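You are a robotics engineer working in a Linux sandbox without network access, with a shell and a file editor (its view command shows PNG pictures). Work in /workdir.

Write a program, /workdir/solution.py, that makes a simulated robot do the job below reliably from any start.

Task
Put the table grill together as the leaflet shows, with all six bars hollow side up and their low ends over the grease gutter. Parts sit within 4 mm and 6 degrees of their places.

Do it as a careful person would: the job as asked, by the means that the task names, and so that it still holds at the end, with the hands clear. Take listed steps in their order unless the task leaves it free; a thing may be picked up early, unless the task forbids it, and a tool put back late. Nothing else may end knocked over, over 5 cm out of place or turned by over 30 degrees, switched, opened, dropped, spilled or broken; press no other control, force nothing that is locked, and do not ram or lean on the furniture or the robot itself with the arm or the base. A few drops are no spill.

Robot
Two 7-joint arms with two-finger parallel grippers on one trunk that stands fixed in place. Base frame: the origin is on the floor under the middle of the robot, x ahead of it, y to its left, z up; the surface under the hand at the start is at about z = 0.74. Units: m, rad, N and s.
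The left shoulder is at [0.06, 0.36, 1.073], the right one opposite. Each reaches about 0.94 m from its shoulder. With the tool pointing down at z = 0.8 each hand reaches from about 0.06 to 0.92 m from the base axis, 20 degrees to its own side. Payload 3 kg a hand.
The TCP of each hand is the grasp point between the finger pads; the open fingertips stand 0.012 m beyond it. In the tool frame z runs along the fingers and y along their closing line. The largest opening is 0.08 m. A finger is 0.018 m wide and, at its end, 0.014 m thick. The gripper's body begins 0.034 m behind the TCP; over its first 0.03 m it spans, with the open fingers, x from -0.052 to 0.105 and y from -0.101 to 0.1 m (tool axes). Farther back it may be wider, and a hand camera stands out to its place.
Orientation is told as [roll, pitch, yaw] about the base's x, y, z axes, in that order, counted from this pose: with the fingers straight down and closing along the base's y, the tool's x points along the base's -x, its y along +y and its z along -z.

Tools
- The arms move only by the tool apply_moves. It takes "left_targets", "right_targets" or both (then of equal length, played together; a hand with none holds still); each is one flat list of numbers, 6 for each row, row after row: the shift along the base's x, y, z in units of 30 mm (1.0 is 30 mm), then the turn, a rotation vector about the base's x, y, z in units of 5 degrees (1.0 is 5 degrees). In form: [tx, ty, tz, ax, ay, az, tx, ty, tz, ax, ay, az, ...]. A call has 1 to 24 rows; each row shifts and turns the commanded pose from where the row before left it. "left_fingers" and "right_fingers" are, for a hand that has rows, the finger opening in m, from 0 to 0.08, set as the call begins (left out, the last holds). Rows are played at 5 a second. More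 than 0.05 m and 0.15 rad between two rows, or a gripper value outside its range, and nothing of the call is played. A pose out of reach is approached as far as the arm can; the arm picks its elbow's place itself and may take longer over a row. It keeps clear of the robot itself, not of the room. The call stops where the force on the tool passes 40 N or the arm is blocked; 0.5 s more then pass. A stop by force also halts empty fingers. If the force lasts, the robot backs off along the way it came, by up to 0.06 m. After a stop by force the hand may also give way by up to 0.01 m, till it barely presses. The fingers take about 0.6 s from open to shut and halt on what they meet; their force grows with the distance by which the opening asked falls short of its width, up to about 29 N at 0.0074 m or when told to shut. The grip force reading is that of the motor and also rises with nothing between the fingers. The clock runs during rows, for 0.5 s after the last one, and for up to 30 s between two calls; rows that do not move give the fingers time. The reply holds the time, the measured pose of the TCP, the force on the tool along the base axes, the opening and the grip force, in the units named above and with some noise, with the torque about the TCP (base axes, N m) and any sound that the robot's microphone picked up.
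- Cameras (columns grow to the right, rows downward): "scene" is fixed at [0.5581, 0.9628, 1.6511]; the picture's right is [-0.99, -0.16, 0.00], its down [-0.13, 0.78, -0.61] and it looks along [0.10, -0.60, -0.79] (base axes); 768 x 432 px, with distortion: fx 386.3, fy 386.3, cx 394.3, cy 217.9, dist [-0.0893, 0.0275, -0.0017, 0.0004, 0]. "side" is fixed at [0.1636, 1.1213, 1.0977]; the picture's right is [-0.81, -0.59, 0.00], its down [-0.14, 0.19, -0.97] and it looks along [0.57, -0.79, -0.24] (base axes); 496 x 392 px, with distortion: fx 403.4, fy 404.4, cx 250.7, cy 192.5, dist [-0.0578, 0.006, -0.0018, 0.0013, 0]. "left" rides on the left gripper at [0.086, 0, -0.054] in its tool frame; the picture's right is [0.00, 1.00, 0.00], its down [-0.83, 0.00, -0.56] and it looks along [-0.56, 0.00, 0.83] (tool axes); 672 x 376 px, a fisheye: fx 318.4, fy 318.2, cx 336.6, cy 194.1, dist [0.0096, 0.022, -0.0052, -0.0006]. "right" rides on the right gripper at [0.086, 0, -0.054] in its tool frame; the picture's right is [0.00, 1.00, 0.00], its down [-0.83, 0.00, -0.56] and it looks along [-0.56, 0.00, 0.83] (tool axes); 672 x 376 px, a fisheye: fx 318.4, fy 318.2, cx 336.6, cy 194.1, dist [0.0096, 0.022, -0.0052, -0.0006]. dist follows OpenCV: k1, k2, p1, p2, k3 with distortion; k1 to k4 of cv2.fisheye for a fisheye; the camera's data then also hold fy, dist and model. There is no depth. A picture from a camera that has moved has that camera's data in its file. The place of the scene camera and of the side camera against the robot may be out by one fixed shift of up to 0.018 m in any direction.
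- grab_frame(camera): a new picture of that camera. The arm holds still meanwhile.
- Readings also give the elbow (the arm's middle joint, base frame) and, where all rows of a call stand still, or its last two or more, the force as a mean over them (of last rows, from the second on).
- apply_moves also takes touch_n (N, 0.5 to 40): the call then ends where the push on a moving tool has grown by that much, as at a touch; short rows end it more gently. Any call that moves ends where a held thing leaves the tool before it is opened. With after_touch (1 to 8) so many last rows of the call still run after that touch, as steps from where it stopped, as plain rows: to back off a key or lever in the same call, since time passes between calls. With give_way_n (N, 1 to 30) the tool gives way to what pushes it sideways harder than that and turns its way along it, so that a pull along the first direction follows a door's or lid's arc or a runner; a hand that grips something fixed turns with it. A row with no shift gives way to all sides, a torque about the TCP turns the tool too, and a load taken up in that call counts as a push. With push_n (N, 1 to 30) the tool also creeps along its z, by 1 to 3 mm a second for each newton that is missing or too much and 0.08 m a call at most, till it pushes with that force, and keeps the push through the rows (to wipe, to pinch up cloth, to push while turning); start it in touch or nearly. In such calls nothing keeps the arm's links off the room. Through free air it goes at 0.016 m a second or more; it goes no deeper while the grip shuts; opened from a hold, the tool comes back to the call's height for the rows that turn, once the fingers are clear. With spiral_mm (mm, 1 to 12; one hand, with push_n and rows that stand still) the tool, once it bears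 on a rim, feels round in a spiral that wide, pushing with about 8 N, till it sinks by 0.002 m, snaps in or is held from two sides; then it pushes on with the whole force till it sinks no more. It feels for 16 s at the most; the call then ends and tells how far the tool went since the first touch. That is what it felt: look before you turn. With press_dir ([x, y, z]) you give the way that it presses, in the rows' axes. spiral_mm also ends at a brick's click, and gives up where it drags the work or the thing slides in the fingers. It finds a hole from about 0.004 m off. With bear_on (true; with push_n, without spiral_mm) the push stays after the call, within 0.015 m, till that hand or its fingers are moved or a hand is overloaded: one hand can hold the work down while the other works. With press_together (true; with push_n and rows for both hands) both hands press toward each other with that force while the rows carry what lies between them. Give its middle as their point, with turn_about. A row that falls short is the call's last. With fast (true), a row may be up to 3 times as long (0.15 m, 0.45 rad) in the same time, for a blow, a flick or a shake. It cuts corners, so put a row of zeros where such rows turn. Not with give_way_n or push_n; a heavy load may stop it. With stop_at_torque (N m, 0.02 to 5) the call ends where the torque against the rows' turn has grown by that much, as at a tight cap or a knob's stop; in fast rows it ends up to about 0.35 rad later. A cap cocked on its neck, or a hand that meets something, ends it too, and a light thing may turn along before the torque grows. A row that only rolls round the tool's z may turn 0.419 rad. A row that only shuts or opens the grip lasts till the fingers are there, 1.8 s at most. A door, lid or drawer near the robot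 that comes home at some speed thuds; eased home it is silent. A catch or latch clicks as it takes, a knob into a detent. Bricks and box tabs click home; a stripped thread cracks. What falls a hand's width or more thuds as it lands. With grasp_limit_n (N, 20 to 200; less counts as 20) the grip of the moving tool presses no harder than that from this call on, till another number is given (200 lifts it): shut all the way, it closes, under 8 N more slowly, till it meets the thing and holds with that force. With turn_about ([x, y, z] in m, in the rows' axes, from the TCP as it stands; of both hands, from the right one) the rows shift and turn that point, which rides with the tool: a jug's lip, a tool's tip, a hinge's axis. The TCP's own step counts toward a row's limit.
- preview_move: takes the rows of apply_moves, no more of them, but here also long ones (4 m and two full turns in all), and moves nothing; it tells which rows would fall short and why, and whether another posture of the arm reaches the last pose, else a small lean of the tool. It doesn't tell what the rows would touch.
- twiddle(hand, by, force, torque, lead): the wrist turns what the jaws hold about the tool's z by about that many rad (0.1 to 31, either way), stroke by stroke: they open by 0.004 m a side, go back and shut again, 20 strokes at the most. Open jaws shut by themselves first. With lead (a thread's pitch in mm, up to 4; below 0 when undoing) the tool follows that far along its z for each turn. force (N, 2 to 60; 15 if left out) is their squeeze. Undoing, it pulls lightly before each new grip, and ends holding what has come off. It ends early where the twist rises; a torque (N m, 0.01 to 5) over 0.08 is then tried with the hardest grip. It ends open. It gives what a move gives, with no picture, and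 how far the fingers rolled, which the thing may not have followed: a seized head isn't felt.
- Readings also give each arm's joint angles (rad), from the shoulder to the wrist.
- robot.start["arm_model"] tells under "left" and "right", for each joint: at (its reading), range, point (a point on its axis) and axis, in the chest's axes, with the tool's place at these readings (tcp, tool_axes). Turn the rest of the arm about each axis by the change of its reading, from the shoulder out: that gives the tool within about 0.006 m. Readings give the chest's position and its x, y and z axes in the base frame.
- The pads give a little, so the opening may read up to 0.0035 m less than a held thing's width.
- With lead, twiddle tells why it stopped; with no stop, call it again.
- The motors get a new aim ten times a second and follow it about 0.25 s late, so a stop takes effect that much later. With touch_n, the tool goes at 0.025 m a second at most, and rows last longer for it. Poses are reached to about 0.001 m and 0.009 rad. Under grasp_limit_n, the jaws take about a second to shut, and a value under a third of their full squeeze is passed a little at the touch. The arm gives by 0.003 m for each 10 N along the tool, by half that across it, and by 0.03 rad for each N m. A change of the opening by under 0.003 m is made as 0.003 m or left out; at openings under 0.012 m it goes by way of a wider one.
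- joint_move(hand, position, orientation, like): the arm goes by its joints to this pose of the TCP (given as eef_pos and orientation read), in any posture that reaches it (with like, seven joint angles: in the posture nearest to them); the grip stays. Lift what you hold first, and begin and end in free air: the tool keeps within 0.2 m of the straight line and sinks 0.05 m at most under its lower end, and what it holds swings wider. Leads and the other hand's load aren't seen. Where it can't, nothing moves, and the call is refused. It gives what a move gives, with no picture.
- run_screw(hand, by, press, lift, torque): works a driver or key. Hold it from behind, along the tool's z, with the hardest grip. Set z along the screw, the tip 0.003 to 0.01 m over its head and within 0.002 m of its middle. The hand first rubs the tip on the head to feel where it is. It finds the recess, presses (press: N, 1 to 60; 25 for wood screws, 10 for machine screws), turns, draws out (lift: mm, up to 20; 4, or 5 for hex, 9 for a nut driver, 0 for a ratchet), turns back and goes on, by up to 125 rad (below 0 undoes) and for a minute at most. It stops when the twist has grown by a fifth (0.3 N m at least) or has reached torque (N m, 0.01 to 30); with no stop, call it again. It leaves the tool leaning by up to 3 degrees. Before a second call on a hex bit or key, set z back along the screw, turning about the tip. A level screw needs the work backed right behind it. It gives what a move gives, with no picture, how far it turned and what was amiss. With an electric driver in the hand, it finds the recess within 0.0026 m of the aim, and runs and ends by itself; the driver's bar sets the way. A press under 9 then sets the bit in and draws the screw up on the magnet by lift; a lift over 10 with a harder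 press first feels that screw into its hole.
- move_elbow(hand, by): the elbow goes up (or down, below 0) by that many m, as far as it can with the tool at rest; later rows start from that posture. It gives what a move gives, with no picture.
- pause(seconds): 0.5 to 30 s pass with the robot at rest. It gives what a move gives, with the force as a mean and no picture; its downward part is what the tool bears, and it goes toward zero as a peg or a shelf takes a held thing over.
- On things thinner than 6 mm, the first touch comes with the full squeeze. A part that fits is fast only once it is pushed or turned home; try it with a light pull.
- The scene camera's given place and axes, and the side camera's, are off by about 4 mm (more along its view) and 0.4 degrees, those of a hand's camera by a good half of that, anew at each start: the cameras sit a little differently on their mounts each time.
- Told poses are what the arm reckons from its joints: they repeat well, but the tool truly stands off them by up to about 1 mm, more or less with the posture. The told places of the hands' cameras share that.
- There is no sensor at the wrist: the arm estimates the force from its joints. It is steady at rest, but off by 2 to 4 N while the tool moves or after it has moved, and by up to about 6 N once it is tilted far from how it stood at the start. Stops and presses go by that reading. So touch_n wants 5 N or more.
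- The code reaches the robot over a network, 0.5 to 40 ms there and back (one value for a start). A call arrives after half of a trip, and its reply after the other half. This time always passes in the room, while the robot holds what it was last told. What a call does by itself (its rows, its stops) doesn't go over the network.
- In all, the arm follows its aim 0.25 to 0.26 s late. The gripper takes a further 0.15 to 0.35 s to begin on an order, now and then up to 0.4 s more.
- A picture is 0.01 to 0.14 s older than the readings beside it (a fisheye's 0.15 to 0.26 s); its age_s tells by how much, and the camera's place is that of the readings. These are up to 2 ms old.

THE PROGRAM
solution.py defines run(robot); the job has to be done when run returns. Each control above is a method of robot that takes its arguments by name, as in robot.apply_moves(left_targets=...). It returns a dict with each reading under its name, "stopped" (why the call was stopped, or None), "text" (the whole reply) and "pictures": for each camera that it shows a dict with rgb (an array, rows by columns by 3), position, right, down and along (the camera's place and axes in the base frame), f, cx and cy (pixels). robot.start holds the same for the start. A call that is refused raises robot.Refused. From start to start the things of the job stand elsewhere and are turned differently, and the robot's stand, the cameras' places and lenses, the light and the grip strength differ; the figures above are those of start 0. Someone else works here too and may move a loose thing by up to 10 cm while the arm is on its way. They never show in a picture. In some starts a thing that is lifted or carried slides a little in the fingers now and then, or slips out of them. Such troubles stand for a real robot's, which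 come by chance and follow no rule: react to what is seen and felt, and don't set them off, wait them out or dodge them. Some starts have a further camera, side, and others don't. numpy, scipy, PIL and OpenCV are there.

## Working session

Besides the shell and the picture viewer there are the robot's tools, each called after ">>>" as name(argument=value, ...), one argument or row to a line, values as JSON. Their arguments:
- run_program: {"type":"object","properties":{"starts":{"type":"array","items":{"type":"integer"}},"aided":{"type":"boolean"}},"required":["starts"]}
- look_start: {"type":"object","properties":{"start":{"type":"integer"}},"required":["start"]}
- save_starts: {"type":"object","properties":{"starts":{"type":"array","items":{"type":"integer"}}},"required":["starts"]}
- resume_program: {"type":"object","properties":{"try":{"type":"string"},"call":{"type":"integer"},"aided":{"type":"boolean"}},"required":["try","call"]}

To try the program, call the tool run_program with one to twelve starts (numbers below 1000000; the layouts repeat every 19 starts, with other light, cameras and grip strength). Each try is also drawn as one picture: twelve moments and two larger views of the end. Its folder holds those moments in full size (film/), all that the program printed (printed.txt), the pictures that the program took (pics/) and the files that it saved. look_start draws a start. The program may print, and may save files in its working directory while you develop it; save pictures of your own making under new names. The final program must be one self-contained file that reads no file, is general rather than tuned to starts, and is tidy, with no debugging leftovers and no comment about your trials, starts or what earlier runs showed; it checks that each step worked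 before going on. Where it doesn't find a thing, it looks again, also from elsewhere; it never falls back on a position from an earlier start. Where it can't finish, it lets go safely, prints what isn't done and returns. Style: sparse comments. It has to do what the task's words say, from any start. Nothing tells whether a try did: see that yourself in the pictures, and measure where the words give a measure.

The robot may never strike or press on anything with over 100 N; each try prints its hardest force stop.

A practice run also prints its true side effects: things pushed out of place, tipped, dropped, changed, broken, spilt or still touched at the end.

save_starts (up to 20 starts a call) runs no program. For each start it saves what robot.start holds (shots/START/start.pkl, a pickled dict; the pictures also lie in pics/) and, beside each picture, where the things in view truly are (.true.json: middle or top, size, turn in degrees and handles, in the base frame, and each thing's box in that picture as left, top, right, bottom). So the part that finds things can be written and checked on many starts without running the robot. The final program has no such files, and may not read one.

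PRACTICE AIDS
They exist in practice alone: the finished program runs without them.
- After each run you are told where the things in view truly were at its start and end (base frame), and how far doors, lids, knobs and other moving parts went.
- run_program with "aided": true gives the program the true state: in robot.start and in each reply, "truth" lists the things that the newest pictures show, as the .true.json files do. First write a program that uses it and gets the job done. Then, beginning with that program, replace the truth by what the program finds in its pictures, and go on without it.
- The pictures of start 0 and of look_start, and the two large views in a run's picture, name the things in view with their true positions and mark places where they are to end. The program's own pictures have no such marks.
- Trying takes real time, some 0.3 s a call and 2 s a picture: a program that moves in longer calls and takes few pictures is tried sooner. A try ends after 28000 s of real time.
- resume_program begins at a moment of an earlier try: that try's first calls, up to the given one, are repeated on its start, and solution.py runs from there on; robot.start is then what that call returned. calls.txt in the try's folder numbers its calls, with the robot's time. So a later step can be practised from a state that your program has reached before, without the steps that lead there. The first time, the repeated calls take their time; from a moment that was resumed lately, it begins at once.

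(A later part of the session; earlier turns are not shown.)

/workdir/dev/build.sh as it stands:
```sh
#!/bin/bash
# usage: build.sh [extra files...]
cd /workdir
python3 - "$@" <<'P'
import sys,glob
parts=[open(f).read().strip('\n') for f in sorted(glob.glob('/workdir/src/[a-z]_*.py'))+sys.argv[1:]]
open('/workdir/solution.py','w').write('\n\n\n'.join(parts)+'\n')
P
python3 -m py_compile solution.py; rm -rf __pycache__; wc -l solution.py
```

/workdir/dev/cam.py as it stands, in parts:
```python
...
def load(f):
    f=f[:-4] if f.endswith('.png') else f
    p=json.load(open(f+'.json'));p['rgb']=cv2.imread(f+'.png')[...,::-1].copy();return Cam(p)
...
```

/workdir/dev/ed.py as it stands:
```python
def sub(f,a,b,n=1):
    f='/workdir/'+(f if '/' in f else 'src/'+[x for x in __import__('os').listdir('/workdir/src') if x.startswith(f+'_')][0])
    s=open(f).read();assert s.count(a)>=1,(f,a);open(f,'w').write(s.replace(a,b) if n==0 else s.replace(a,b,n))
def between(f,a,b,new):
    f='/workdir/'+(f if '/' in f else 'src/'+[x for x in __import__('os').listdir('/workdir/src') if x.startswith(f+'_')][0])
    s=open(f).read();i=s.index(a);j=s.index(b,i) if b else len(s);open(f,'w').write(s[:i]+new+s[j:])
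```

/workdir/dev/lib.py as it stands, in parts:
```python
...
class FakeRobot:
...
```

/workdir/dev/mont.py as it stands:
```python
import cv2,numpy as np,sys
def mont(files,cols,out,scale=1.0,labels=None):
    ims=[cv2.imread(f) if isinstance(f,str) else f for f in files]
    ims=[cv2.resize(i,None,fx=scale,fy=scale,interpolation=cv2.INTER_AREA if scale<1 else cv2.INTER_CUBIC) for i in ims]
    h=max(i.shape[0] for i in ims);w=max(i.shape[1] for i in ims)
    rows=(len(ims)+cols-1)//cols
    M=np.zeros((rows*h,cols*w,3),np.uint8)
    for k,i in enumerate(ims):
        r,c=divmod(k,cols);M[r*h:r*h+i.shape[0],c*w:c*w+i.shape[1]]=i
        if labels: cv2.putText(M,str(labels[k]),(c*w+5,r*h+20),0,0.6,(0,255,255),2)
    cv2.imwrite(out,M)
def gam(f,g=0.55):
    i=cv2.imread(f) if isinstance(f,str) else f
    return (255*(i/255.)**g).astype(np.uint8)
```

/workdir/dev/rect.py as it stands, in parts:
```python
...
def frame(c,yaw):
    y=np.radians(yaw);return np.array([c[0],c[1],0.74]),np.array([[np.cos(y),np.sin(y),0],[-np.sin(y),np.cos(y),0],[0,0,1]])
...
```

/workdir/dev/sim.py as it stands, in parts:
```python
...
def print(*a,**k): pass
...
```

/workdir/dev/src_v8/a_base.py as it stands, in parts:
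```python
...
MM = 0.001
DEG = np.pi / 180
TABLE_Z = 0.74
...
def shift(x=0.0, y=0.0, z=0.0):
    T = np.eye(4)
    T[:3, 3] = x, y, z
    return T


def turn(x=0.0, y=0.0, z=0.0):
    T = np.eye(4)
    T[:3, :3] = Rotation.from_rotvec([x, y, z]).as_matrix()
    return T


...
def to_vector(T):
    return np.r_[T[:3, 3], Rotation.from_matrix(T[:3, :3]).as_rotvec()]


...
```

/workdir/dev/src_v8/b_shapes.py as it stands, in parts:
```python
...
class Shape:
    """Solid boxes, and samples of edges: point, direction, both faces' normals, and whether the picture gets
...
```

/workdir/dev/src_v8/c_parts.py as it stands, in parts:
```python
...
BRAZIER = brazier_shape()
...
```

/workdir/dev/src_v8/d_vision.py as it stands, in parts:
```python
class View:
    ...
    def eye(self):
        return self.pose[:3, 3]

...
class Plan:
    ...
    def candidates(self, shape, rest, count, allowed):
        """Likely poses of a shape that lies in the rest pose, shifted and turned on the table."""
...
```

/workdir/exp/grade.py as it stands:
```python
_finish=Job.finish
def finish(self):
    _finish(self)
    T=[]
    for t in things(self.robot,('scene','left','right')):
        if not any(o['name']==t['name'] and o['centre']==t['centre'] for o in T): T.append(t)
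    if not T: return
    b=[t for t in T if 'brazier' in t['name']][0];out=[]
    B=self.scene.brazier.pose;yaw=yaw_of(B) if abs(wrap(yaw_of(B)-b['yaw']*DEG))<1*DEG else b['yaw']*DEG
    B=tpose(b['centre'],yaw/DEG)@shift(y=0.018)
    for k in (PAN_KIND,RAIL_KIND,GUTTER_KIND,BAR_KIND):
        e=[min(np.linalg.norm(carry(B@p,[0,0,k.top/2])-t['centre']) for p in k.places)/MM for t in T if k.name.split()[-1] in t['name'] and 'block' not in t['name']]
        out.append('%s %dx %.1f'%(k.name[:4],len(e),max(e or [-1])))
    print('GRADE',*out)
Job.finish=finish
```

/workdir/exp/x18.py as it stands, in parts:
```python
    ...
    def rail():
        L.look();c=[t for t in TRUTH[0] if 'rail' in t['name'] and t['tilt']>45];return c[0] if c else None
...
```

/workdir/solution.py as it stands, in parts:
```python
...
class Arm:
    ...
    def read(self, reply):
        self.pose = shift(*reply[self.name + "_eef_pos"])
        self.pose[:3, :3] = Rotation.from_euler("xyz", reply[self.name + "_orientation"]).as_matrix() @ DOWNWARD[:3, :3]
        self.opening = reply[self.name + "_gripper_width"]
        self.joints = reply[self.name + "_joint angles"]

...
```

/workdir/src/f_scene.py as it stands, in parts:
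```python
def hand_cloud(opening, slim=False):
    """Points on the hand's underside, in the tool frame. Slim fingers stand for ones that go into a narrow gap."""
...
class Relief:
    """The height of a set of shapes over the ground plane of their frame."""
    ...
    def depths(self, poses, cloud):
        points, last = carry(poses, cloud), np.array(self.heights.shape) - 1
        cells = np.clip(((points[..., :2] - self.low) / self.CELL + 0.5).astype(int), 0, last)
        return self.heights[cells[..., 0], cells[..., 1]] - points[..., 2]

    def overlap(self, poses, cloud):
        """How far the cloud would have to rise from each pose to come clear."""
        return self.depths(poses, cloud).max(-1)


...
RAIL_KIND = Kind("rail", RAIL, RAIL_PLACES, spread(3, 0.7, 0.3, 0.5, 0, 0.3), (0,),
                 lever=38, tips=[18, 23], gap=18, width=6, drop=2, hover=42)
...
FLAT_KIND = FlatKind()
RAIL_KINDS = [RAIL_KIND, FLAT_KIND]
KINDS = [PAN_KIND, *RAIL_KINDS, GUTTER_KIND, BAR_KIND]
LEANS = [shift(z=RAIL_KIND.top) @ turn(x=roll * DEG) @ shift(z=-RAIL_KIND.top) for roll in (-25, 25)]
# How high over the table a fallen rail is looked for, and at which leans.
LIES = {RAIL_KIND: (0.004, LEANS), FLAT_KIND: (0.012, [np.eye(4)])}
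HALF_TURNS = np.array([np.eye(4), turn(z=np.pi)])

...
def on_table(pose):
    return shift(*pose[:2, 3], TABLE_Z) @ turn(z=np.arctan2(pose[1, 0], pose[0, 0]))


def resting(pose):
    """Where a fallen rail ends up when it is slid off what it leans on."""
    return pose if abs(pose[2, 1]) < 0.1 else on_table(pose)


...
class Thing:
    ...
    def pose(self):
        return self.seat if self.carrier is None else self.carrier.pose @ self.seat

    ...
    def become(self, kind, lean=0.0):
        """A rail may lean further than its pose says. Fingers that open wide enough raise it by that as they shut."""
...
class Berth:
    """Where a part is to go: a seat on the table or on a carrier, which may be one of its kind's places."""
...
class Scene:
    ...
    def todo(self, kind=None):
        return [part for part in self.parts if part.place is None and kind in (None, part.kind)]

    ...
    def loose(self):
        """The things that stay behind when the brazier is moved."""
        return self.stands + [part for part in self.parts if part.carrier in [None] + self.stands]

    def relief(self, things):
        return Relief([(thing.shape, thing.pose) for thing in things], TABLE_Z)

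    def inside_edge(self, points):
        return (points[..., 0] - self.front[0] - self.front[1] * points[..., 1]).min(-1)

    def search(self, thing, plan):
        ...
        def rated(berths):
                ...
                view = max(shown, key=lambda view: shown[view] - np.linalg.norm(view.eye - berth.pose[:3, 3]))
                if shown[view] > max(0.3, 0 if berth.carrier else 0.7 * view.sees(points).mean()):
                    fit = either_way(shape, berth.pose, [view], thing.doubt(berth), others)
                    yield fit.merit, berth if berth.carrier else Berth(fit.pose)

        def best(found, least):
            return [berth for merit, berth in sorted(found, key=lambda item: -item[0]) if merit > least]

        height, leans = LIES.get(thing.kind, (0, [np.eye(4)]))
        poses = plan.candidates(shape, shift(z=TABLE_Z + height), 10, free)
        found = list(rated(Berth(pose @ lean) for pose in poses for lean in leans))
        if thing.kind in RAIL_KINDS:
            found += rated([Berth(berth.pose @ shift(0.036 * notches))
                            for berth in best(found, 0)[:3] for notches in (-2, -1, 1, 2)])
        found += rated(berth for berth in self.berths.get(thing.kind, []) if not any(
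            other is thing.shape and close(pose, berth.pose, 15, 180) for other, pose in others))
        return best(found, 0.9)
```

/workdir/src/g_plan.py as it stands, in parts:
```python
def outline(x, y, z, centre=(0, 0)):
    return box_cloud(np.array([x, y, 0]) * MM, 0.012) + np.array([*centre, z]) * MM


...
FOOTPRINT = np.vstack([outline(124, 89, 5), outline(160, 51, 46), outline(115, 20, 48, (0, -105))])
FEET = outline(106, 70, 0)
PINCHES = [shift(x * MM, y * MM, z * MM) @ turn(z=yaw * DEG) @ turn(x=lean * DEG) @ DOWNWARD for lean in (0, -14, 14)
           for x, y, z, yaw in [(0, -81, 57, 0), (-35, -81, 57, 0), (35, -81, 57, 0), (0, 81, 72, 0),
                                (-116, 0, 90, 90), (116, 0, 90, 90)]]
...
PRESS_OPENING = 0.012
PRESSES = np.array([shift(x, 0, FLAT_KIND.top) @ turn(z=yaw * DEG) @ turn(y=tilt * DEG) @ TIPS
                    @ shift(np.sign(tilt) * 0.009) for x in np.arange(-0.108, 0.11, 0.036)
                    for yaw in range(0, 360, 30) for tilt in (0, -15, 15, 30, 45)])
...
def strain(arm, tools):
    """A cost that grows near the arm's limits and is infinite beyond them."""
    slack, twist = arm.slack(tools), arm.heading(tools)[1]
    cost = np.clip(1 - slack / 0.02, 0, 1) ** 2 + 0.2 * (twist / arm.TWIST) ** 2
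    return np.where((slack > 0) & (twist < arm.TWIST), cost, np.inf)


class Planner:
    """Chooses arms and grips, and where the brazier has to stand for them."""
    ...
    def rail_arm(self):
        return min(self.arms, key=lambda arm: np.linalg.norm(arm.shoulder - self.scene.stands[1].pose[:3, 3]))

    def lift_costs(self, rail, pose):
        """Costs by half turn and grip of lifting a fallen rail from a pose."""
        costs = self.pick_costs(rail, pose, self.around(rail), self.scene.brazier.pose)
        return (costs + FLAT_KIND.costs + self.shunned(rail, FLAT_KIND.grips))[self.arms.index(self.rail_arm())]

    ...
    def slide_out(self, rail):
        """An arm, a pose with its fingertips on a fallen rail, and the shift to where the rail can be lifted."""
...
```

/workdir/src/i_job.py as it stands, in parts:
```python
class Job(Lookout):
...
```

```bash
cd /workdir; sed -n '215,297p' src/g_plan.py; sed -n '/^class Plan/,/^def table_front/p' src/d_vision.py | head -70; cd dev; python3 - <<'P'
from mont import *
import glob
f=[]
for d in ('090_start166','089_start152','090_start160','090_start161'):
    p=sorted(glob.glob(f'/workdir/runs/{d}/pics/*_left.png'));f.append(p[-2] if '166' in d or '152' in d else p[-14])
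    print(f[-1])
mont(f,2,'m1.png',1.0)
P
```

```text
        i, half, grip = np.unravel_index(costs.argmin(), costs.shape)
        return RAIL_KIND.grips[grip], Berth(RAIL_PLACES[places[i]] @ HALF_TURNS[half], brazier, places[i])

    def destination(self, arm, part, goal):
        """The goal for a held part if the arm reaches it, else another free place, if there is one."""
        scene, kind = self.scene, part.kind
        others = [Berth(kind.places[place] @ half, scene.brazier, place)
                  for place in scene.free_places(kind) for half in HALF_TURNS if kind is scene.next_kind()]
        around = scene.relief([thing for thing in scene.things if thing is not part])
        for berth in [] if part.askew else [goal] + others:
            tool = berth.pose @ inv(part.seat)
            if arm.reaches(tool, 5 * MM) and around.overlap(tool, kind.slim_hand) < kind.drop + 3 * MM:
                return berth
        return None

    def touch(self, bar):
        """An arm, and a tool pose in the bar's frame with the fingertips on its edges."""
        options = []
        for x, tilt, half in itertools.product(np.linspace(-0.04, 0.04, 5), range(-30, 31, 10), HALF_TURNS):
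            touch = half @ shift(x, 0, BAR_KIND.top) @ turn(y=tilt * DEG) @ TIPS @ shift(np.sign(tilt) * 0.009)
            awkward = (x / 0.04) ** 2 + (tilt / 15) ** 2
            options += [(strain(arm, bar.pose @ touch) + awkward, arm, touch) for arm in self.arms]
        return min(options, key=lambda option: option[0])[1:]

    def regrip(self, tray, goal):
        """An arm, a shallow grip on a tray that is near its goal, and the tool's pose to come down at."""
        scene, kind = self.scene, tray.kind
        grips = shift(z=kind.top - 0.008 - carry(kind.grips, np.array([[0, 0, 0.012]]))[..., 2].min()) @ kind.grips
        both = HALF_TURNS[:, None] @ grips
        starts, ends = tray.pose @ both, goal @ both
        aside = ((ends - starts)[..., :3, 3] * starts[..., :3, 1]).sum(-1, keepdims=True)
        starts[..., :3, 3] += np.clip(aside, -3 * MM, 3 * MM) * starts[..., :3, 1]
        around = scene.relief([thing for thing in scene.things if thing is not tray])
        overlap = np.maximum(around.overlap(starts, kind.hand), around.overlap(ends, kind.hand))
        costs = np.array([strain(arm, starts) for arm in self.arms]) + self.shunned(tray, grips)
        costs += kind.costs + 500 * np.clip(overlap + 4 * MM, 0, None)
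        arm, half, grip = np.unravel_index(costs.argmin(), costs.shape)
        return self.arms[arm], both[half, grip], starts[half, grip]

    def stranded(self, goal):
        """The loose parts that cannot be taken from where they lie, with the brazier at the goal."""
        parts = [pan for cost, pan, _ in self.pairing(PAN_KIND, goal) if cost >= self.BLOCKED and not pan.carrier]
        if self.scene.next_kind() is FLAT_KIND:
            parts += [rail for rail in self.scene.todo(FLAT_KIND) if not self.lift_flat(rail)]
        return parts + [self.gutter] if self.gutter and self.clearing == np.inf else parts

    def draw_out(self, tray):
        """An arm, a leaning pose with its fingertips in the tray, and the shift that brings it within reach."""
        scene, kind = self.scene, tray.kind
        around, hand = scene.relief([thing for thing in scene.things if thing is not tray]), hand_cloud(DIP_OPENING)
        options = [(np.inf, None)]
        for half, spot, far in itertools.product(HALF_TURNS, DIPS[kind], (0.03, 0.045, 0.06, 0.075, 0.1)):
            way, dip = shift(*-far * (tray.pose @ half @ spot)[:3, 1]), half @ spot @ DIP
            track = np.linspace(tray.pose, way @ tray.pose, 4)
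            end, tools = track[-1], track @ dip
            if (scene.inside_edge(carry(end, kind.rim)) < 0.017 or around.overlap(end, kind.room) > 0
                    or around.overlap(tools, hand).max() > -2 * MM):
                continue
            after = self.pick_costs(tray, end, self.around(tray), scene.brazier.pose) + kind.costs
            cost = after.min() + 6 * np.isinf(after).mean() + 30 * abs(inv(spot)[0, 3]) + 10 * far
            options += [(cost + strain(arm, tools).max(), (arm, dip, way)) for arm in self.arms]
        return min(options, key=lambda option: option[0])[1]

    def slide_out(self, rail):
        """An arm, a pose with its fingertips on a fallen rail, and the shift to where the rail can be lifted."""
        scene, start, arm = self.scene, rail.pose, self.rail_arm()
        around, hand = scene.relief([thing for thing in scene.things if thing is not rail]), hand_cloud(PRESS_OPENING)
        presses = PRESSES[(around.overlap(start @ PRESSES, hand) < -2 * MM) & (strain(arm, start @ PRESSES) < np.inf)]
        hemmed = (around.depths(start, FLAT_KIND.rim) > 0).sum()
        options = [(np.inf, None)]
        for along, across in itertools.product(np.arange(-0.24, 0.25, 0.02), np.arange(-0.075, 0.08, 0.015)):
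            far, way = np.hypot(along, across), shift(*on_table(start)[:2, :2] @ (along, across))
            track = np.linspace(start, way @ start, int(far / 0.025) + 2)
            if (not len(presses) or scene.inside_edge(track[-1, None, :3, 3]) < 0.05
                    or (around.depths(track, FLAT_KIND.rim) > 0).sum(1).max() > hemmed):
                continue
            short = shift(*way[:2, 3] * (1 - 0.01 / max(far, 0.01)))
            after = max(self.lift_costs(rail, move @ resting(start)).min() for move in (way, short))
            if after < np.inf:
                tools = track[:, None] @ presses
                costs = strain(arm, tools).max(0) + 5 * (1 + presses[:, 2, 2]) + 20 * np.abs(presses[:, 0, 3])
                costs[around.overlap(tools, hand).max(0) > -2 * MM] = np.inf
                options.append((after + 20 * far + costs.min(), (arm, presses[costs.argmin()], way)))
class Plan:
    """Maps of edge directions on level planes over the table, in which shapes are searched for."""

    CELL = 0.003
    BINS = 12

    def __init__(self, views, low=(0.40, -0.60), high=(1.10, 0.95)):
        self.views, self.low = views, np.array(low)
        self.size = ((np.array(high) - low) / self.CELL).astype(int)
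        self.maps = {}

    def level(self, z):
        if z not in self.maps:
            x, y = (self.low[i] + (np.arange(2 * self.size[i]) - 0.5) * self.CELL / 2 for i in (0, 1))
            grid = np.stack(np.broadcast_arrays(x[:, None], y[None], z), -1)
            total, seen = np.zeros((self.BINS, *self.size), np.float32), np.zeros(self.size, np.float32)
            for view in self.views:
                pixels = view.project(grid)
                flat = cv2.GaussianBlur(view.sample(pixels), (0, 0), 0.6)
                gx, gy = (cv2.Sobel(flat, cv2.CV_32F, *d) / 8 for d in ((0, 1), (1, 0)))
                xx, yy, xy = (cv2.blur((a * b).sum(2), (2, 2)) for a, b in ((gx, gx), (gy, gy), (gx, gy)))
                contrast = ((xx - yy) ** 2 + 4 * xy ** 2) ** 0.25 / (np.linalg.norm(flat, axis=2) + 40)
                merit, double = np.sqrt(np.clip((contrast - 0.015) / 0.1, 0, 1)), np.arctan2(2 * xy, xx - yy)
                coarse = grid[::8, ::8]
                shown = view.sees(coarse.reshape(-1, 3)).reshape(coarse.shape[:2])
                trust = shown * (view.eye[2] - z) ** 2 / ((coarse - view.eye) ** 2).sum(2) ** 2
                trust = cv2.resize(cv2.erode(trust.astype(np.float32), None), tuple(self.size[::-1]))
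                for k in range(self.BINS):
                    agree = np.clip((np.cos(double - 2 * np.pi * k / self.BINS) - 0.6) / 0.3, 0, 1)
                    total[k] += trust * cv2.dilate(merit * agree, np.ones((4, 4)))[1::2, 1::2]
                seen += trust
            self.maps[z] = np.pad(total / (seen + 0.1), ((0, 0), (70, 70), (70, 70)))
        return self.maps[z]

    def candidates(self, shape, rest, count, allowed):
        """Likely poses of a shape that lies in the rest pose, shifted and turned on the table."""
        points, tangents = carry(rest, shape.points), shape.tangents @ rest[:3, :3].T
        rising = np.maximum(shape.n1 @ rest[2, :3], shape.n2 @ rest[2, :3])
        top = (rising > 0.5) & (np.abs(tangents[:, 2]) < 0.3) & (points[:, 2] > (points[:, 2].max() + TABLE_Z) / 2)
        chosen = np.flatnonzero(top)
        chosen = chosen[np.linspace(0, len(chosen) - 1, min(len(chosen), 110)).astype(int)]
        maps = [self.level(round(float(z) / 0.004) * 0.004) for z in points[chosen, 2]]
        normals = np.arctan2(tangents[chosen, 0], -tangents[chosen, 1])
        best, best_yaw = np.zeros(self.size, np.float32), np.zeros(self.size, np.float32)
        for yaw in np.arange(0, 2 * np.pi, 3 * DEG):
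            cells = np.round(carry(turn(z=yaw), points[chosen])[:, :2] / self.CELL).astype(int) + 70
            bins = np.round((normals + yaw) / np.pi * self.BINS).astype(int) % self.BINS
            score = np.zeros(self.size, np.float32)
            for level, k, (i, j) in zip(maps, bins, cells):
                score += level[k, i:i + self.size[0], j:j + self.size[1]]
            best_yaw[score > best] = yaw
            np.maximum(best, score, out=best)
        poses = []
        peaks = np.argwhere((best == cv2.dilate(best, np.ones((7, 7)))) & (best > 0.25 * len(chosen)))
        for cell in peaks[np.argsort(-best[tuple(peaks.T)])][:300]:
            pose = shift(*(self.low + cell * self.CELL)) @ turn(z=float(best_yaw[tuple(cell)])) @ rest
            if len(poses) < count and allowed(pose):
                poses.append(pose)
        return poses


def table_front(views):
/workdir/runs/090_start166/pics/137_left.png
/workdir/runs/089_start152/pics/187_left.png
/workdir/runs/090_start160/pics/172_left.png
/workdir/runs/090_start161/pics/196_left.png
```

View /workdir/dev/m1.png

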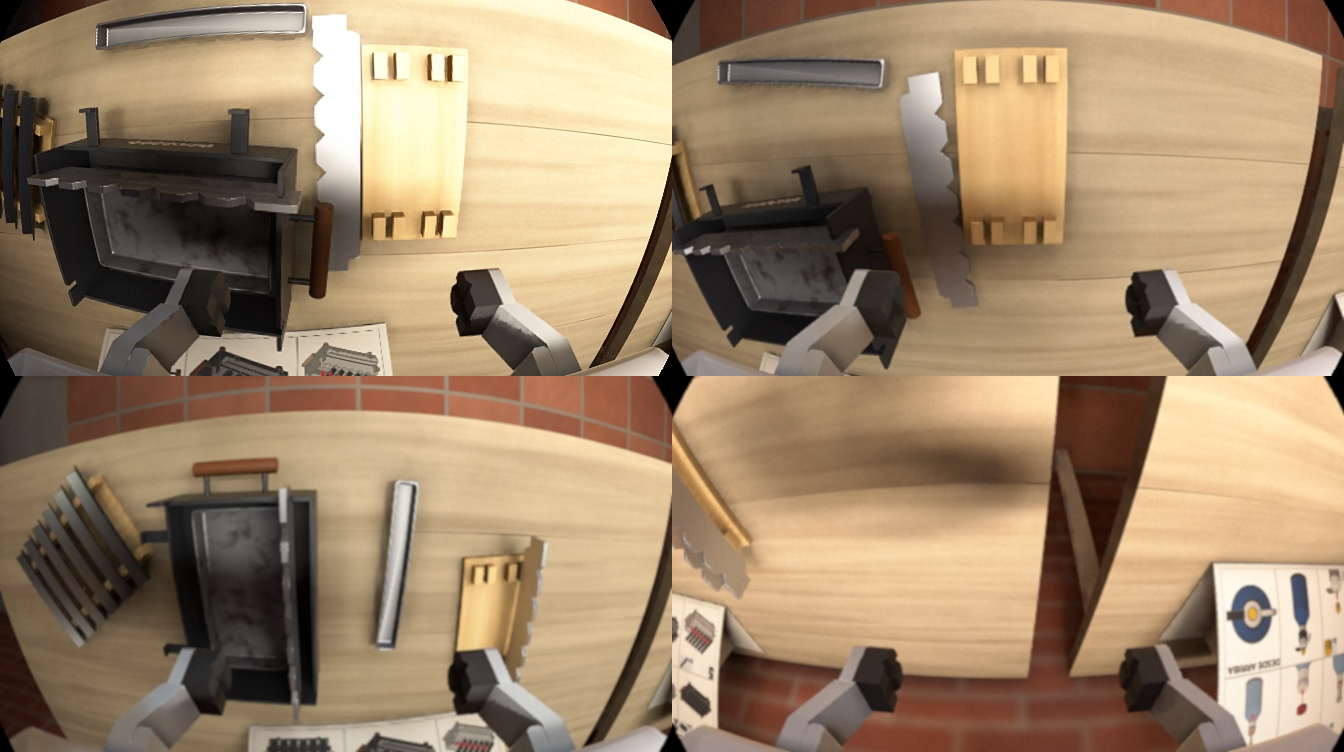

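```bash
cd /workdir/runs; python3 - <<'P'
import glob,re,collections
n=0;c=collections.Counter();rows=[]
for d in sorted(glob.glob('0*_start*')):
    try: s=open(d+'/solution.py').read();p=open(d+'/printed.txt').read()
    except: continue
    if 'class Job' not in s or 'leant' in s or 'dropped' in s or 'STATE=' in s or 'enough' in s: continue
    if not ('put together' in p or 'Not in place' in p): continue
    n+=1
    sl=re.findall(r'the ([a-z ]+) has left',p)
    for x in set(sl): c[x]+=1
    if 'rail' in sl or 'bar' in sl: rows.append((d,sl,'OK' if 'put together' in p else re.findall('Stopping.*',p)))
print(n,c)
for r in rows: print(r)
P
```

```text
209 Counter({'gutter': 14, 'rail': 13, 'coal pan': 7, 'bar': 1})
('035_start155', ['gutter', 'rail'], 'OK')
('035_start156', ['coal pan', 'rail'], 'OK')
('037_start205', ['rail'], 'OK')
('038_start314159', ['rail'], ['Stopping: the rail could not be found.'])
('054_start332', ['coal pan', 'rail'], ['Stopping: the rail could not be found.'])
('062_start342', ['rail'], 'OK')
('062_start348', ['rail'], 'OK')
('063_start360', ['coal pan', 'rail'], 'OK')
('063_start361', ['rail'], 'OK')
('065_start366', ['gutter', 'bar'], ['Stopping: the bar could not be found.'])
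('071_start379', ['rail'], 'OK')
('080_start389', ['rail', 'rail'], ['Stopping: the rail could not be found.'])
('080_start392', ['rail'], 'OK')
('080_start399', ['coal pan', 'rail'], 'OK')
```

```bash
cd /workdir/dev; sed -n 1,40p lib.py; sed -n 1,25p sim.py
```

```text
import sys,json,glob,re,pickle,os,time
src=''.join(open(f).read() for f in sorted(glob.glob('/workdir/src/[a-z]_*.py')))
exec(compile(src,'all_src','exec'),globals())
from mont import mont,gam
RAIL_SET = joined([(RAIL_STAND, np.eye(4))] + [(RAIL, seat) for seat in RAIL_SEATS])
BAR_SET = joined([(BAR_STAND, np.eye(4))] + [(BAR, seat) for seat in BAR_SEATS])
def yaw_of(T): return np.arctan2(T[1, 0], T[0, 0])
NOM=None
def nominal(p,tool):
    return inv(tool)@from_vector(np.r_[p['position'],Rotation.from_matrix(np.array([p['right'],p['down'],p['along']]).T).as_rotvec()])
def loadview(f,mount,opening,tool):
    f=f[:-4] if f.endswith('.png') else f
    p=json.load(open(f+'.json'));p['rgb']=cv2.imread(f+'.png')[...,::-1].copy()
    v=View(p,tool,opening,nominal(p,tool) if mount is None else mount);v.name=os.path.basename(f)
    return v
def overlay(v,items,scale=2,g=0.6,r=2.5,blockers=()):
    im=gam(np.clip(v.image[...,::-1],0,255).astype(np.uint8),g);im=cv2.resize(im,None,fx=scale,fy=scale,interpolation=cv2.INTER_CUBIC)
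    for sh,T in items:
        e=Edges(v,sh,T,3,blockers);d,q=e.nearest(r)
        for p,dd,qq,o in zip(e.pixels,d,q,e.outline):
            c=(0,255,0) if qq>0.2 and abs(dd)<0.7 else (0,255,255) if qq>0.2 else (0,0,255)
            cv2.circle(im,tuple(int(round(a*16)) for a in (p+0.5)*scale-0.5),16,c,-1,cv2.LINE_AA,4)
    return im
def tpose(c,yaw,z=0.74): return shift(c[0],c[1],z)@turn(z=yaw*DEG)
def toolpose(pos,ori):
    T=shift(*pos);T[:3,:3]=Rotation.from_euler('xyz',ori).as_matrix()@DOWNWARD[:3,:3];return T
def startviews(s):
    st=pickle.load(open(f'/workdir/shots/{s}/start.pkl','rb'));V=[]
    for h in ('left','right'):
        V.append(View(st['pictures'][h],toolpose(st[h+'_eef_pos'],st[h+'_orientation']),st[h+'_gripper_width'],nominal(st['pictures'][h],toolpose(st[h+'_eef_pos'],st[h+'_orientation']))))
    return V
def truth(s):
    out=[]
    for f in glob.glob(f'/workdir/shots/{s}/pics/*.true.json'):
        for t in json.load(open(f))['things']:
            if not any(o['name']==t['name'] and o['centre']==t['centre'] for o in out): out.append(t)
    return out
def layout(s):
    T=truth(s);g=lambda n:[t for t in T if t['name']==n];L={}
    t=g('table brazier')[0];L['brazier']=tpose(t['centre'],t['yaw'])@shift(y=0.018)
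from lib import *
class Sim(Job):
    def __init__(s,n,seed,target):
        super().__init__(FakeRobot(n));s.n=n;s.rng=np.random.default_rng(seed);s.target=target;s.out=[];s.skip=s.rng.integers(0,2)*(target=='brazier')
    def survey(s):
        s.scene=truescene(s.n);s.overview=True
        for t in s.scene.things:
            if t.carrier is None: t.put(shift(*s.rng.normal(size=2)*0.001)@t.pose)
    def use(s,a): pass
    def put_back(s,p): s.out.append('BACK');p.seat,p.carrier=s.origin.seat,s.origin.carrier;p.lost=True
    def check_hold(s,a,p): pass
    def find(s,t): t.lost=False
    def inspect(s,a,p): pass
    def near(s,t):
        S=s.scene
        if t is None or t.name!=s.target: return
        if s.skip: s.skip-=1;return
        s.target=None
        O=joined([(o.shape,o.pose) for o in S.things if o is not t and o.carrier is not t and not o.held]);pts=S.whole(t).cloud[::5]
        for _ in range(200):
            a=s.rng.uniform(0,7);d=s.rng.uniform(0.05,0.1);T=shift(d*np.cos(a),d*np.sin(a))@t.pose@turn(z=s.rng.uniform(-2,2)*DEG)
            far=lambda T:min(np.linalg.norm((T[:2,3]-x.shoulder[:2])) for x in s.arms);P=carry(T,pts)
            if S.inside_edge(P)>0.01 and S.inside_edge(P[:,None]).max()<0.5 and not (np.abs(O.in_boxes(P))<O.halves[:,None]+0.004).all(2).any():
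                s.out.append('[%s %+.0f %+.0f r%.0f]'%(t.name,*(T-t.pose)[:2,3]*100,far(T)*100));t.put(T);t.lost=True;raise Trouble('moved')
    def pick(s,arm,part,grip,goal):
```

```bash
cd /workdir/dev; cat > t53.py <<'P'
from lib import *
def restore(run,k=-1):
    s=json.load(open(f'/workdir/runs/{run}/snaps.json'))[k]
    j=Job(FakeRobot(int(run.split('start')[1])%19));S=j.scene;S.front=tuple(s['front']);T=S.things
    for t,d in zip(T,s['things']):
        c=d['carrier'];t.seat=np.array(d['seat']);t.place=d['place'];t.lost=d['lost']
        if d.get('flat'): t.become(FLAT_KIND)
        t.carrier=None if c is None else T[c]
    return j
if __name__=='__main__':
  for run in ('090_start166','089_start152'):
    j=restore(run);S=j.scene;rail=S.todo(FLAT_KIND)[0];P=Planner(S,j.arms)
    print(run,'front',S.front,'rail',rail.pose[:3,3],'stand',S.stands[1].pose[:3,3])
    start=rail.pose;arm=P.rail_arm()
    around=S.relief([t for t in S.things if t is not rail]);hand=hand_cloud(PRESS_OPENING)
    ok=(around.overlap(start@PRESSES,hand)<-2*MM)&(strain(arm,start@PRESSES)<np.inf)
    print('presses',ok.sum(),np.unique(np.round(PRESSES[ok][:,0,3],2)),'xaxis',start[:2,0].round(2))
    hemmed=(around.depths(start,FLAT_KIND.rim)>0).sum();print('hemmed',hemmed)
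    for across in np.arange(-0.075,0.08,0.015):
        row=''
        for along in np.arange(-0.24,0.25,0.02):
            far, way = np.hypot(along, across), shift(*on_table(start)[:2, :2] @ (along, across))
            track = np.linspace(start, way @ start, int(far / 0.025) + 2)
            e=S.inside_edge(track[-1,None,:3,3])<0.05;h=(around.depths(track, FLAT_KIND.rim) > 0).sum(1).max() > hemmed
            l=P.lift_costs(rail,way@resting(start)).min()<np.inf
            tools=track[:,None]@PRESSES[ok];p=((strain(arm,tools).max(0)<np.inf)&(around.overlap(tools,hand).max(0)<-2*MM)).any()
            row+='e' if e else ('H' if l else 'h') if h else ('#' if p else 'L') if l else ('+' if p else '.')
        print('%6.3f'%across,row)
P
OMP_NUM_THREADS=1 python3 t53.py
```

```text
090_start166 front (0.5140000000000001, 0.0) rail [0.696 0.326 0.739] stand [0.69  0.398 0.74 ]
presses 20 [-0.    0.04  0.07  0.11] xaxis [-1.   -0.02]
hemmed 99
-0.075 HHhhhhhhhhhhhhhhHHHeeeeee
-0.060 HhhhhhhhhhhhhhhhHHHeeeeee
-0.045 hhhhhhhhhhhhhhhhHHHeeeeee
-0.030 hhhhhhhhhhhhhhhhHHHeeeeee
-0.015 hhhhhhhhhhhhhhhhhhHeeeeee
 0.000 .......+++++++++++#eeeeee
 0.015 ..........++++++++#eeeeee
 0.030 ...hhhhhhhhhhhHH++#eeeeee
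 0.045 hhhhhhhhhhhhhhHHhh#eeeeee
 0.060 hhhhhhhhhhhhhhHHhhHeeeeee
 0.075 hhhhhhhhhhhhhhHHhhHeeeeee
089_start152 front (0.5140000000000001, 0.0) rail [0.717 0.392 0.741] stand [0.662 0.466 0.739]
presses 50 [-0.11 -0.1  -0.08 -0.07 -0.04 -0.03 -0.    0.04  0.07  0.11] xaxis [0.99 0.11]
hemmed 20
-0.075 eeeeHhhhhHhhhhhhhhhhhhhhh
-0.060 eeeeHHhhhHhhhhhhhhhhhhhhh
-0.045 eeeeeHhhHHhhhhhhhhhhhhhhh
-0.030 eeeeeHhhHHHhhhhhhhhhhhhhH
-0.015 eeeeeHhhhHHhhhhhhhhhhhhhH
 0.000 eeeeeHhhhhhh+++++++hhh.hL
 0.015 eeeeeHhhhhhhhhhhhhhhhhhhH
 0.030 eeeeeHHhhhhhhhhhhhhhhhhhH
 0.045 eeeeeHHhhhhhhhhhhhhhhhHHH
 0.060 eeeeeHHhhhhhhhhhhhhhhHHHH
 0.075 eeeeeHHhhhhhhhhhhhhhhHHHH
```

```bash
cd /workdir; cat src/b_shapes.py | sed -n 1,89p; sed -n '296,301p' src/g_plan.py
```

```text
def box_cloud(half, spacing):
    """Points on a box's surface."""
    axes = [np.linspace(-h, h, int(np.ceil(2 * h / spacing)) + 1) for h in half]
    grid = np.stack(np.meshgrid(*axes), -1).reshape(-1, 3)
    return grid[(np.abs(grid) > half - 1e-9).any(1)]


class Shape:
    """Solid boxes, and samples of edges: point, direction, both faces' normals, and whether the picture gets
    brighter (1) or darker (-1) outwards, on the shape's outline and within it."""

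    def __init__(self, boxes, edges=()):
        self.boxes, self.edges = boxes, np.reshape(edges, (-1, 14))
        self.frames = np.array([inv(frame) for frame, _ in boxes])
        self.halves = np.array([half for _, half in boxes])
        self.points, self.tangents, self.n1, self.n2, self.shades = np.split(self.edges, [3, 6, 9, 12], axis=1)

    def cloud(self):
        return np.vstack([carry(frame, box_cloud(half, 3.5 * MM)) for frame, half in self.boxes])

    def in_boxes(self, points):
        return carry(self.frames, points)

    def contains(self, points):
        return (np.abs(self.in_boxes(points)) < self.halves[:, None]).all(2).any(0)

    def cuts(self, eye, points, near=0.0, far=1.0, margin=0.0):
        """Which rays from the eye meet the shape between these fractions of the way to the points."""
        start = self.in_boxes(eye[None])
        ray = self.in_boxes(points) - start
        ray[np.abs(ray) < 1e-12] = 1e-12
        half = self.halves[:, None] + margin
        a, b = (-half - start) / ray, (half - start) / ray
        return (np.maximum(np.minimum(a, b).max(2), near) < np.minimum(np.maximum(a, b).min(2), far)).any(0)


def joined(items):
    """One shape from (shape, pose) pairs."""
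    edges = [np.c_[carry(T, s.points), np.hstack([v @ T[:3, :3].T for v in (s.tangents, s.n1, s.n2)]), s.shades]
             for s, T in items]
    return Shape([(T @ frame, half) for s, T in items for frame, half in s.boxes], np.vstack(edges))


class Sketch:
    """Builds a shape from measures in mm."""

    def __init__(self):
        self.boxes, self.lines = [], []

    def solid(self, lo, hi, frame=np.eye(4)):
        lo, hi = np.array(lo) * MM, np.array(hi) * MM
        self.boxes.append((frame @ shift(*(lo + hi) / 2), np.abs(hi - lo) / 2))

    def prism(self, outline, axis, lo, hi):
        """Edges of an anticlockwise outline that is drawn out along an axis."""
        u, v, w = np.eye(3)[[i for i in range(3) if i != axis] + [axis]]
        corners = [a * u + b * v for a, b in outline]
        sides = [unit(b - a) for a, b in zip(corners, corners[1:] + corners[:1])]
        normals = [s @ v * u - s @ u * v for s in sides]
        for i, a in enumerate(corners):
            b = corners[(i + 1) % len(corners)]
            self.lines += [(a + lo * w, b + lo * w, normals[i], -w, 0), (a + hi * w, b + hi * w, normals[i], w, 0)]
            if sides[i] @ normals[i - 1] < -0.5:
                self.lines.append((a + lo * w, a + hi * w, normals[i - 1], normals[i], 0))

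    def block(self, lo, hi):
        lo, hi = np.minimum(lo, hi), np.maximum(lo, hi)
        self.solid(lo, hi)
        self.prism([(lo[0], lo[1]), (hi[0], lo[1]), (hi[0], hi[1]), (lo[0], hi[1])], 2, lo[2], hi[2])

    def ring(self, length, width, z, level, inward, shade=0, corner=0.0):
        """The edges between a level face, which looks up (1) or down (-1), and four walls with rounded corners."""
        corners = np.array([(-length, -width, z), (length, -width, z), (length, width, z), (-length, width, z)])
        for a, b in zip(corners, np.roll(corners, -1, 0)):
            along = unit(b - a)
            self.lines.append((a + corner * along, b - corner * along, level * UP, inward * np.cross(UP, along), shade))

    def shape(self, spacing=4.0, dark=False):
        rows = []
        for a, b, n1, n2, shade in self.lines:
            length = np.linalg.norm(b - a)
            count = int(np.clip(length / spacing, 2, 36)) if length > 4.5 else 0
            rows += [np.r_[(a + (b - a) * s / length) * MM, (b - a) / length, n1, n2, dark, shade]
                     for s in np.linspace(2.2, length - 2.2, count)]
        s = Shape(self.boxes, rows)
        probes = (s.n1 + s.n2, s.n1 - 0.3 * s.n2, s.n2 - 0.3 * s.n1)
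        front, *sides = (s.contains(s.points + 0.4 * MM * probe) for probe in probes)
        return Shape(self.boxes, s.edges[~front & (sides[0] == sides[1])])
                costs[around.overlap(tools, hand).max(0) > -2 * MM] = np.inf
                options.append((after + 20 * far + costs.min(), (arm, presses[costs.argmin()], way)))
        return min(options, key=lambda option: option[0])[1]

    def set_aside(self, goal):
        """Arm, grip and a free spot for the gutter, from which it can be hung once the brazier is at the goal."""
```

```bash
cd /workdir/dev; python3 - <<'P'
from ed import *
sub('g','''FEET = outline(106, 70, 0)
''','''FEET = outline(106, 70, 0)
LEGS = Shape([(frame, half) for frame, half in BRAZIER.boxes if frame[2, 3] < 0.015])
''')
between('g','    def slide_out(self, rail):','    def set_aside','''    def slide_out(self, rail):
        """An arm, a pose with its fingertips on a fallen rail, and the shift to where the rail can be lifted.
        The rail passes under the brazier, and may graze what lies beside it."""
        scene, start, arm = self.scene, rail.pose, self.rail_arm()
        others = [(thing.shape, thing.pose) for thing in scene.loose() if thing is not rail]
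        low = Relief(others + [(LEGS, scene.brazier.pose)], TABLE_Z)
        around, hand = scene.relief([thing for thing in scene.things if thing is not rail]), hand_cloud(PRESS_OPENING)
        presses = PRESSES[(around.overlap(start @ PRESSES, hand) < -2 * MM) & (strain(arm, start @ PRESSES) < np.inf)]
        options = [(np.inf, None)]
        for along, across in itertools.product(np.arange(-0.24, 0.25, 0.02), np.arange(-0.075, 0.08, 0.015)):
            far, way = np.hypot(along, across), shift(*on_table(start)[:2, :2] @ (along, across))
            track = np.linspace(start, way @ start, int(far / 0.025) + 2)
            contact = (low.depths(track, FLAT_KIND.rim) > 0).sum(1)
            grazing = (contact.max() - contact[0]) / 8
            if not len(presses) or scene.inside_edge(track[-1, None, :3, 3]) < 0.045 or grazing > 6:
                continue
            short = shift(*way[:2, 3] * (1 - 0.01 / max(far, 0.01)))
            after, if_short = (self.lift_costs(rail, move @ resting(start)).min() for move in (way, short))
            if after < np.inf:
                tools = track[:, None] @ presses
                costs = strain(arm, tools).max(0) + 5 * (1 + presses[:, 2, 2]) + 20 * np.abs(presses[:, 0, 3])
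                costs[around.overlap(tools, hand).max(0) > -2 * MM] = np.inf
                cost = np.clip(if_short, after, after + 8) + grazing + 20 * far + costs.min()
                options.append((cost, (arm, presses[costs.argmin()], way)))
        return min(options, key=lambda option: option[0])[1]

''')
between('f','LEANS = [shift','HALF_TURNS =','''LEANS = [shift(z=RAIL_KIND.top) @ turn(x=roll * DEG) @ shift(z=-RAIL_KIND.top) for roll in (-25, 25)]
# How high over the table a fallen rail is looked for, and at which leans.
LIES = {RAIL_KIND: [(0.004, LEANS), (0.024, [np.eye(4)])], FLAT_KIND: [(0.012, [np.eye(4)])]}
''')
between('f','        height, leans = LIES','        if thing.kind in RAIL_KINDS:\n            found +=','''        found = list(rated(Berth(pose @ lean) for height, leans in LIES.get(thing.kind, [(0, [np.eye(4)])])
                           for pose in plan.candidates(shape, shift(z=TABLE_Z + height), 10, free) for lean in leans))
''')
P
cat > t54.py <<'P'
from t53 import *
for run in ('090_start166','089_start152'):
    j=restore(run);S=j.scene;rail=S.todo(FLAT_KIND)[0];P=Planner(S,j.arms);t=time.time()
    r=P.slide_out(rail);print(run,r and (to_vector(r[1]).round(2),r[2][:2,3].round(3)),time.time()-t)
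P
OMP_NUM_THREADS=1 python3 t54.py; cat t52.py | head -30
```

```text
090_start166 (array([ 0.11, -0.  ,  0.02,  2.43, -1.4 ,  0.65]), array([-0.059, -0.031])) 0.18994832038879395
089_start152 (array([-0.07,  0.  ,  0.02,  1.57,  2.72,  0.  ]), array([-0.139, -0.015])) 0.3415818214416504
from lib import *
arms=fakearms()
for d in sorted(glob.glob('../runs/06[01]_*')+glob.glob('../runs/079_start408')):
    run=os.path.basename(d);V=runviews(run)
    fits=json.load(open(d+'/fits.json'));snaps=json.load(open(d+'/snaps.json'))
    for i,s in enumerate(snaps[:-1]):
        lost=[k for k,t in enumerate(s['things']) if t['lost']]
        nxt=snaps[i+1]
        if len(lost)==1 and lost[0] in (4,5) and not nxt['things'][lost[0]]['lost']:
            S=loadscene(s,lambda c:{a.name:a for a in arms}[c]);r=S.things[lost[0]];n=nxt['things'][lost[0]]
            true=np.array(n['seat']) if n['carrier'] is None else S.things[n['carrier']].pose@np.array(n['seat'])
            v=s['view'];last=r.pose[:2,3];P=Plan([V[v],V[v+1]],last-0.18,last+0.18);close_=V[nxt['view']-1];out=[]
            for kind in RAIL_KINDS:
                r.become(kind);res=[]
                for b in S.search(r,P)[:4]:
                    f=either_way(S.whole(r),b.pose,[close_],r.doubt(b),S.blockers(r));roll=np.arcsin(f.pose[2,1])/DEG
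                    if abs(roll)<46: res.append((f.merit,f.support,roll,np.linalg.norm((f.pose-true)[:3,3])/MM,b.carrier is not None))
                out.append('%s first %s best %s'%('flat' if r.flat else 'rail',np.round(res[0],2) if res else None,np.round(max(res)[:3],2) if res else None))
            print(run,'flat' if n.get('flat') else 'slot',nxt['view']-v,*out,flush=True);break
```

```bash
cd /workdir; dev/build.sh exp/common.py exp/trace.py exp/grade.py exp/x31.py
```

```text
1916 solution.py
```

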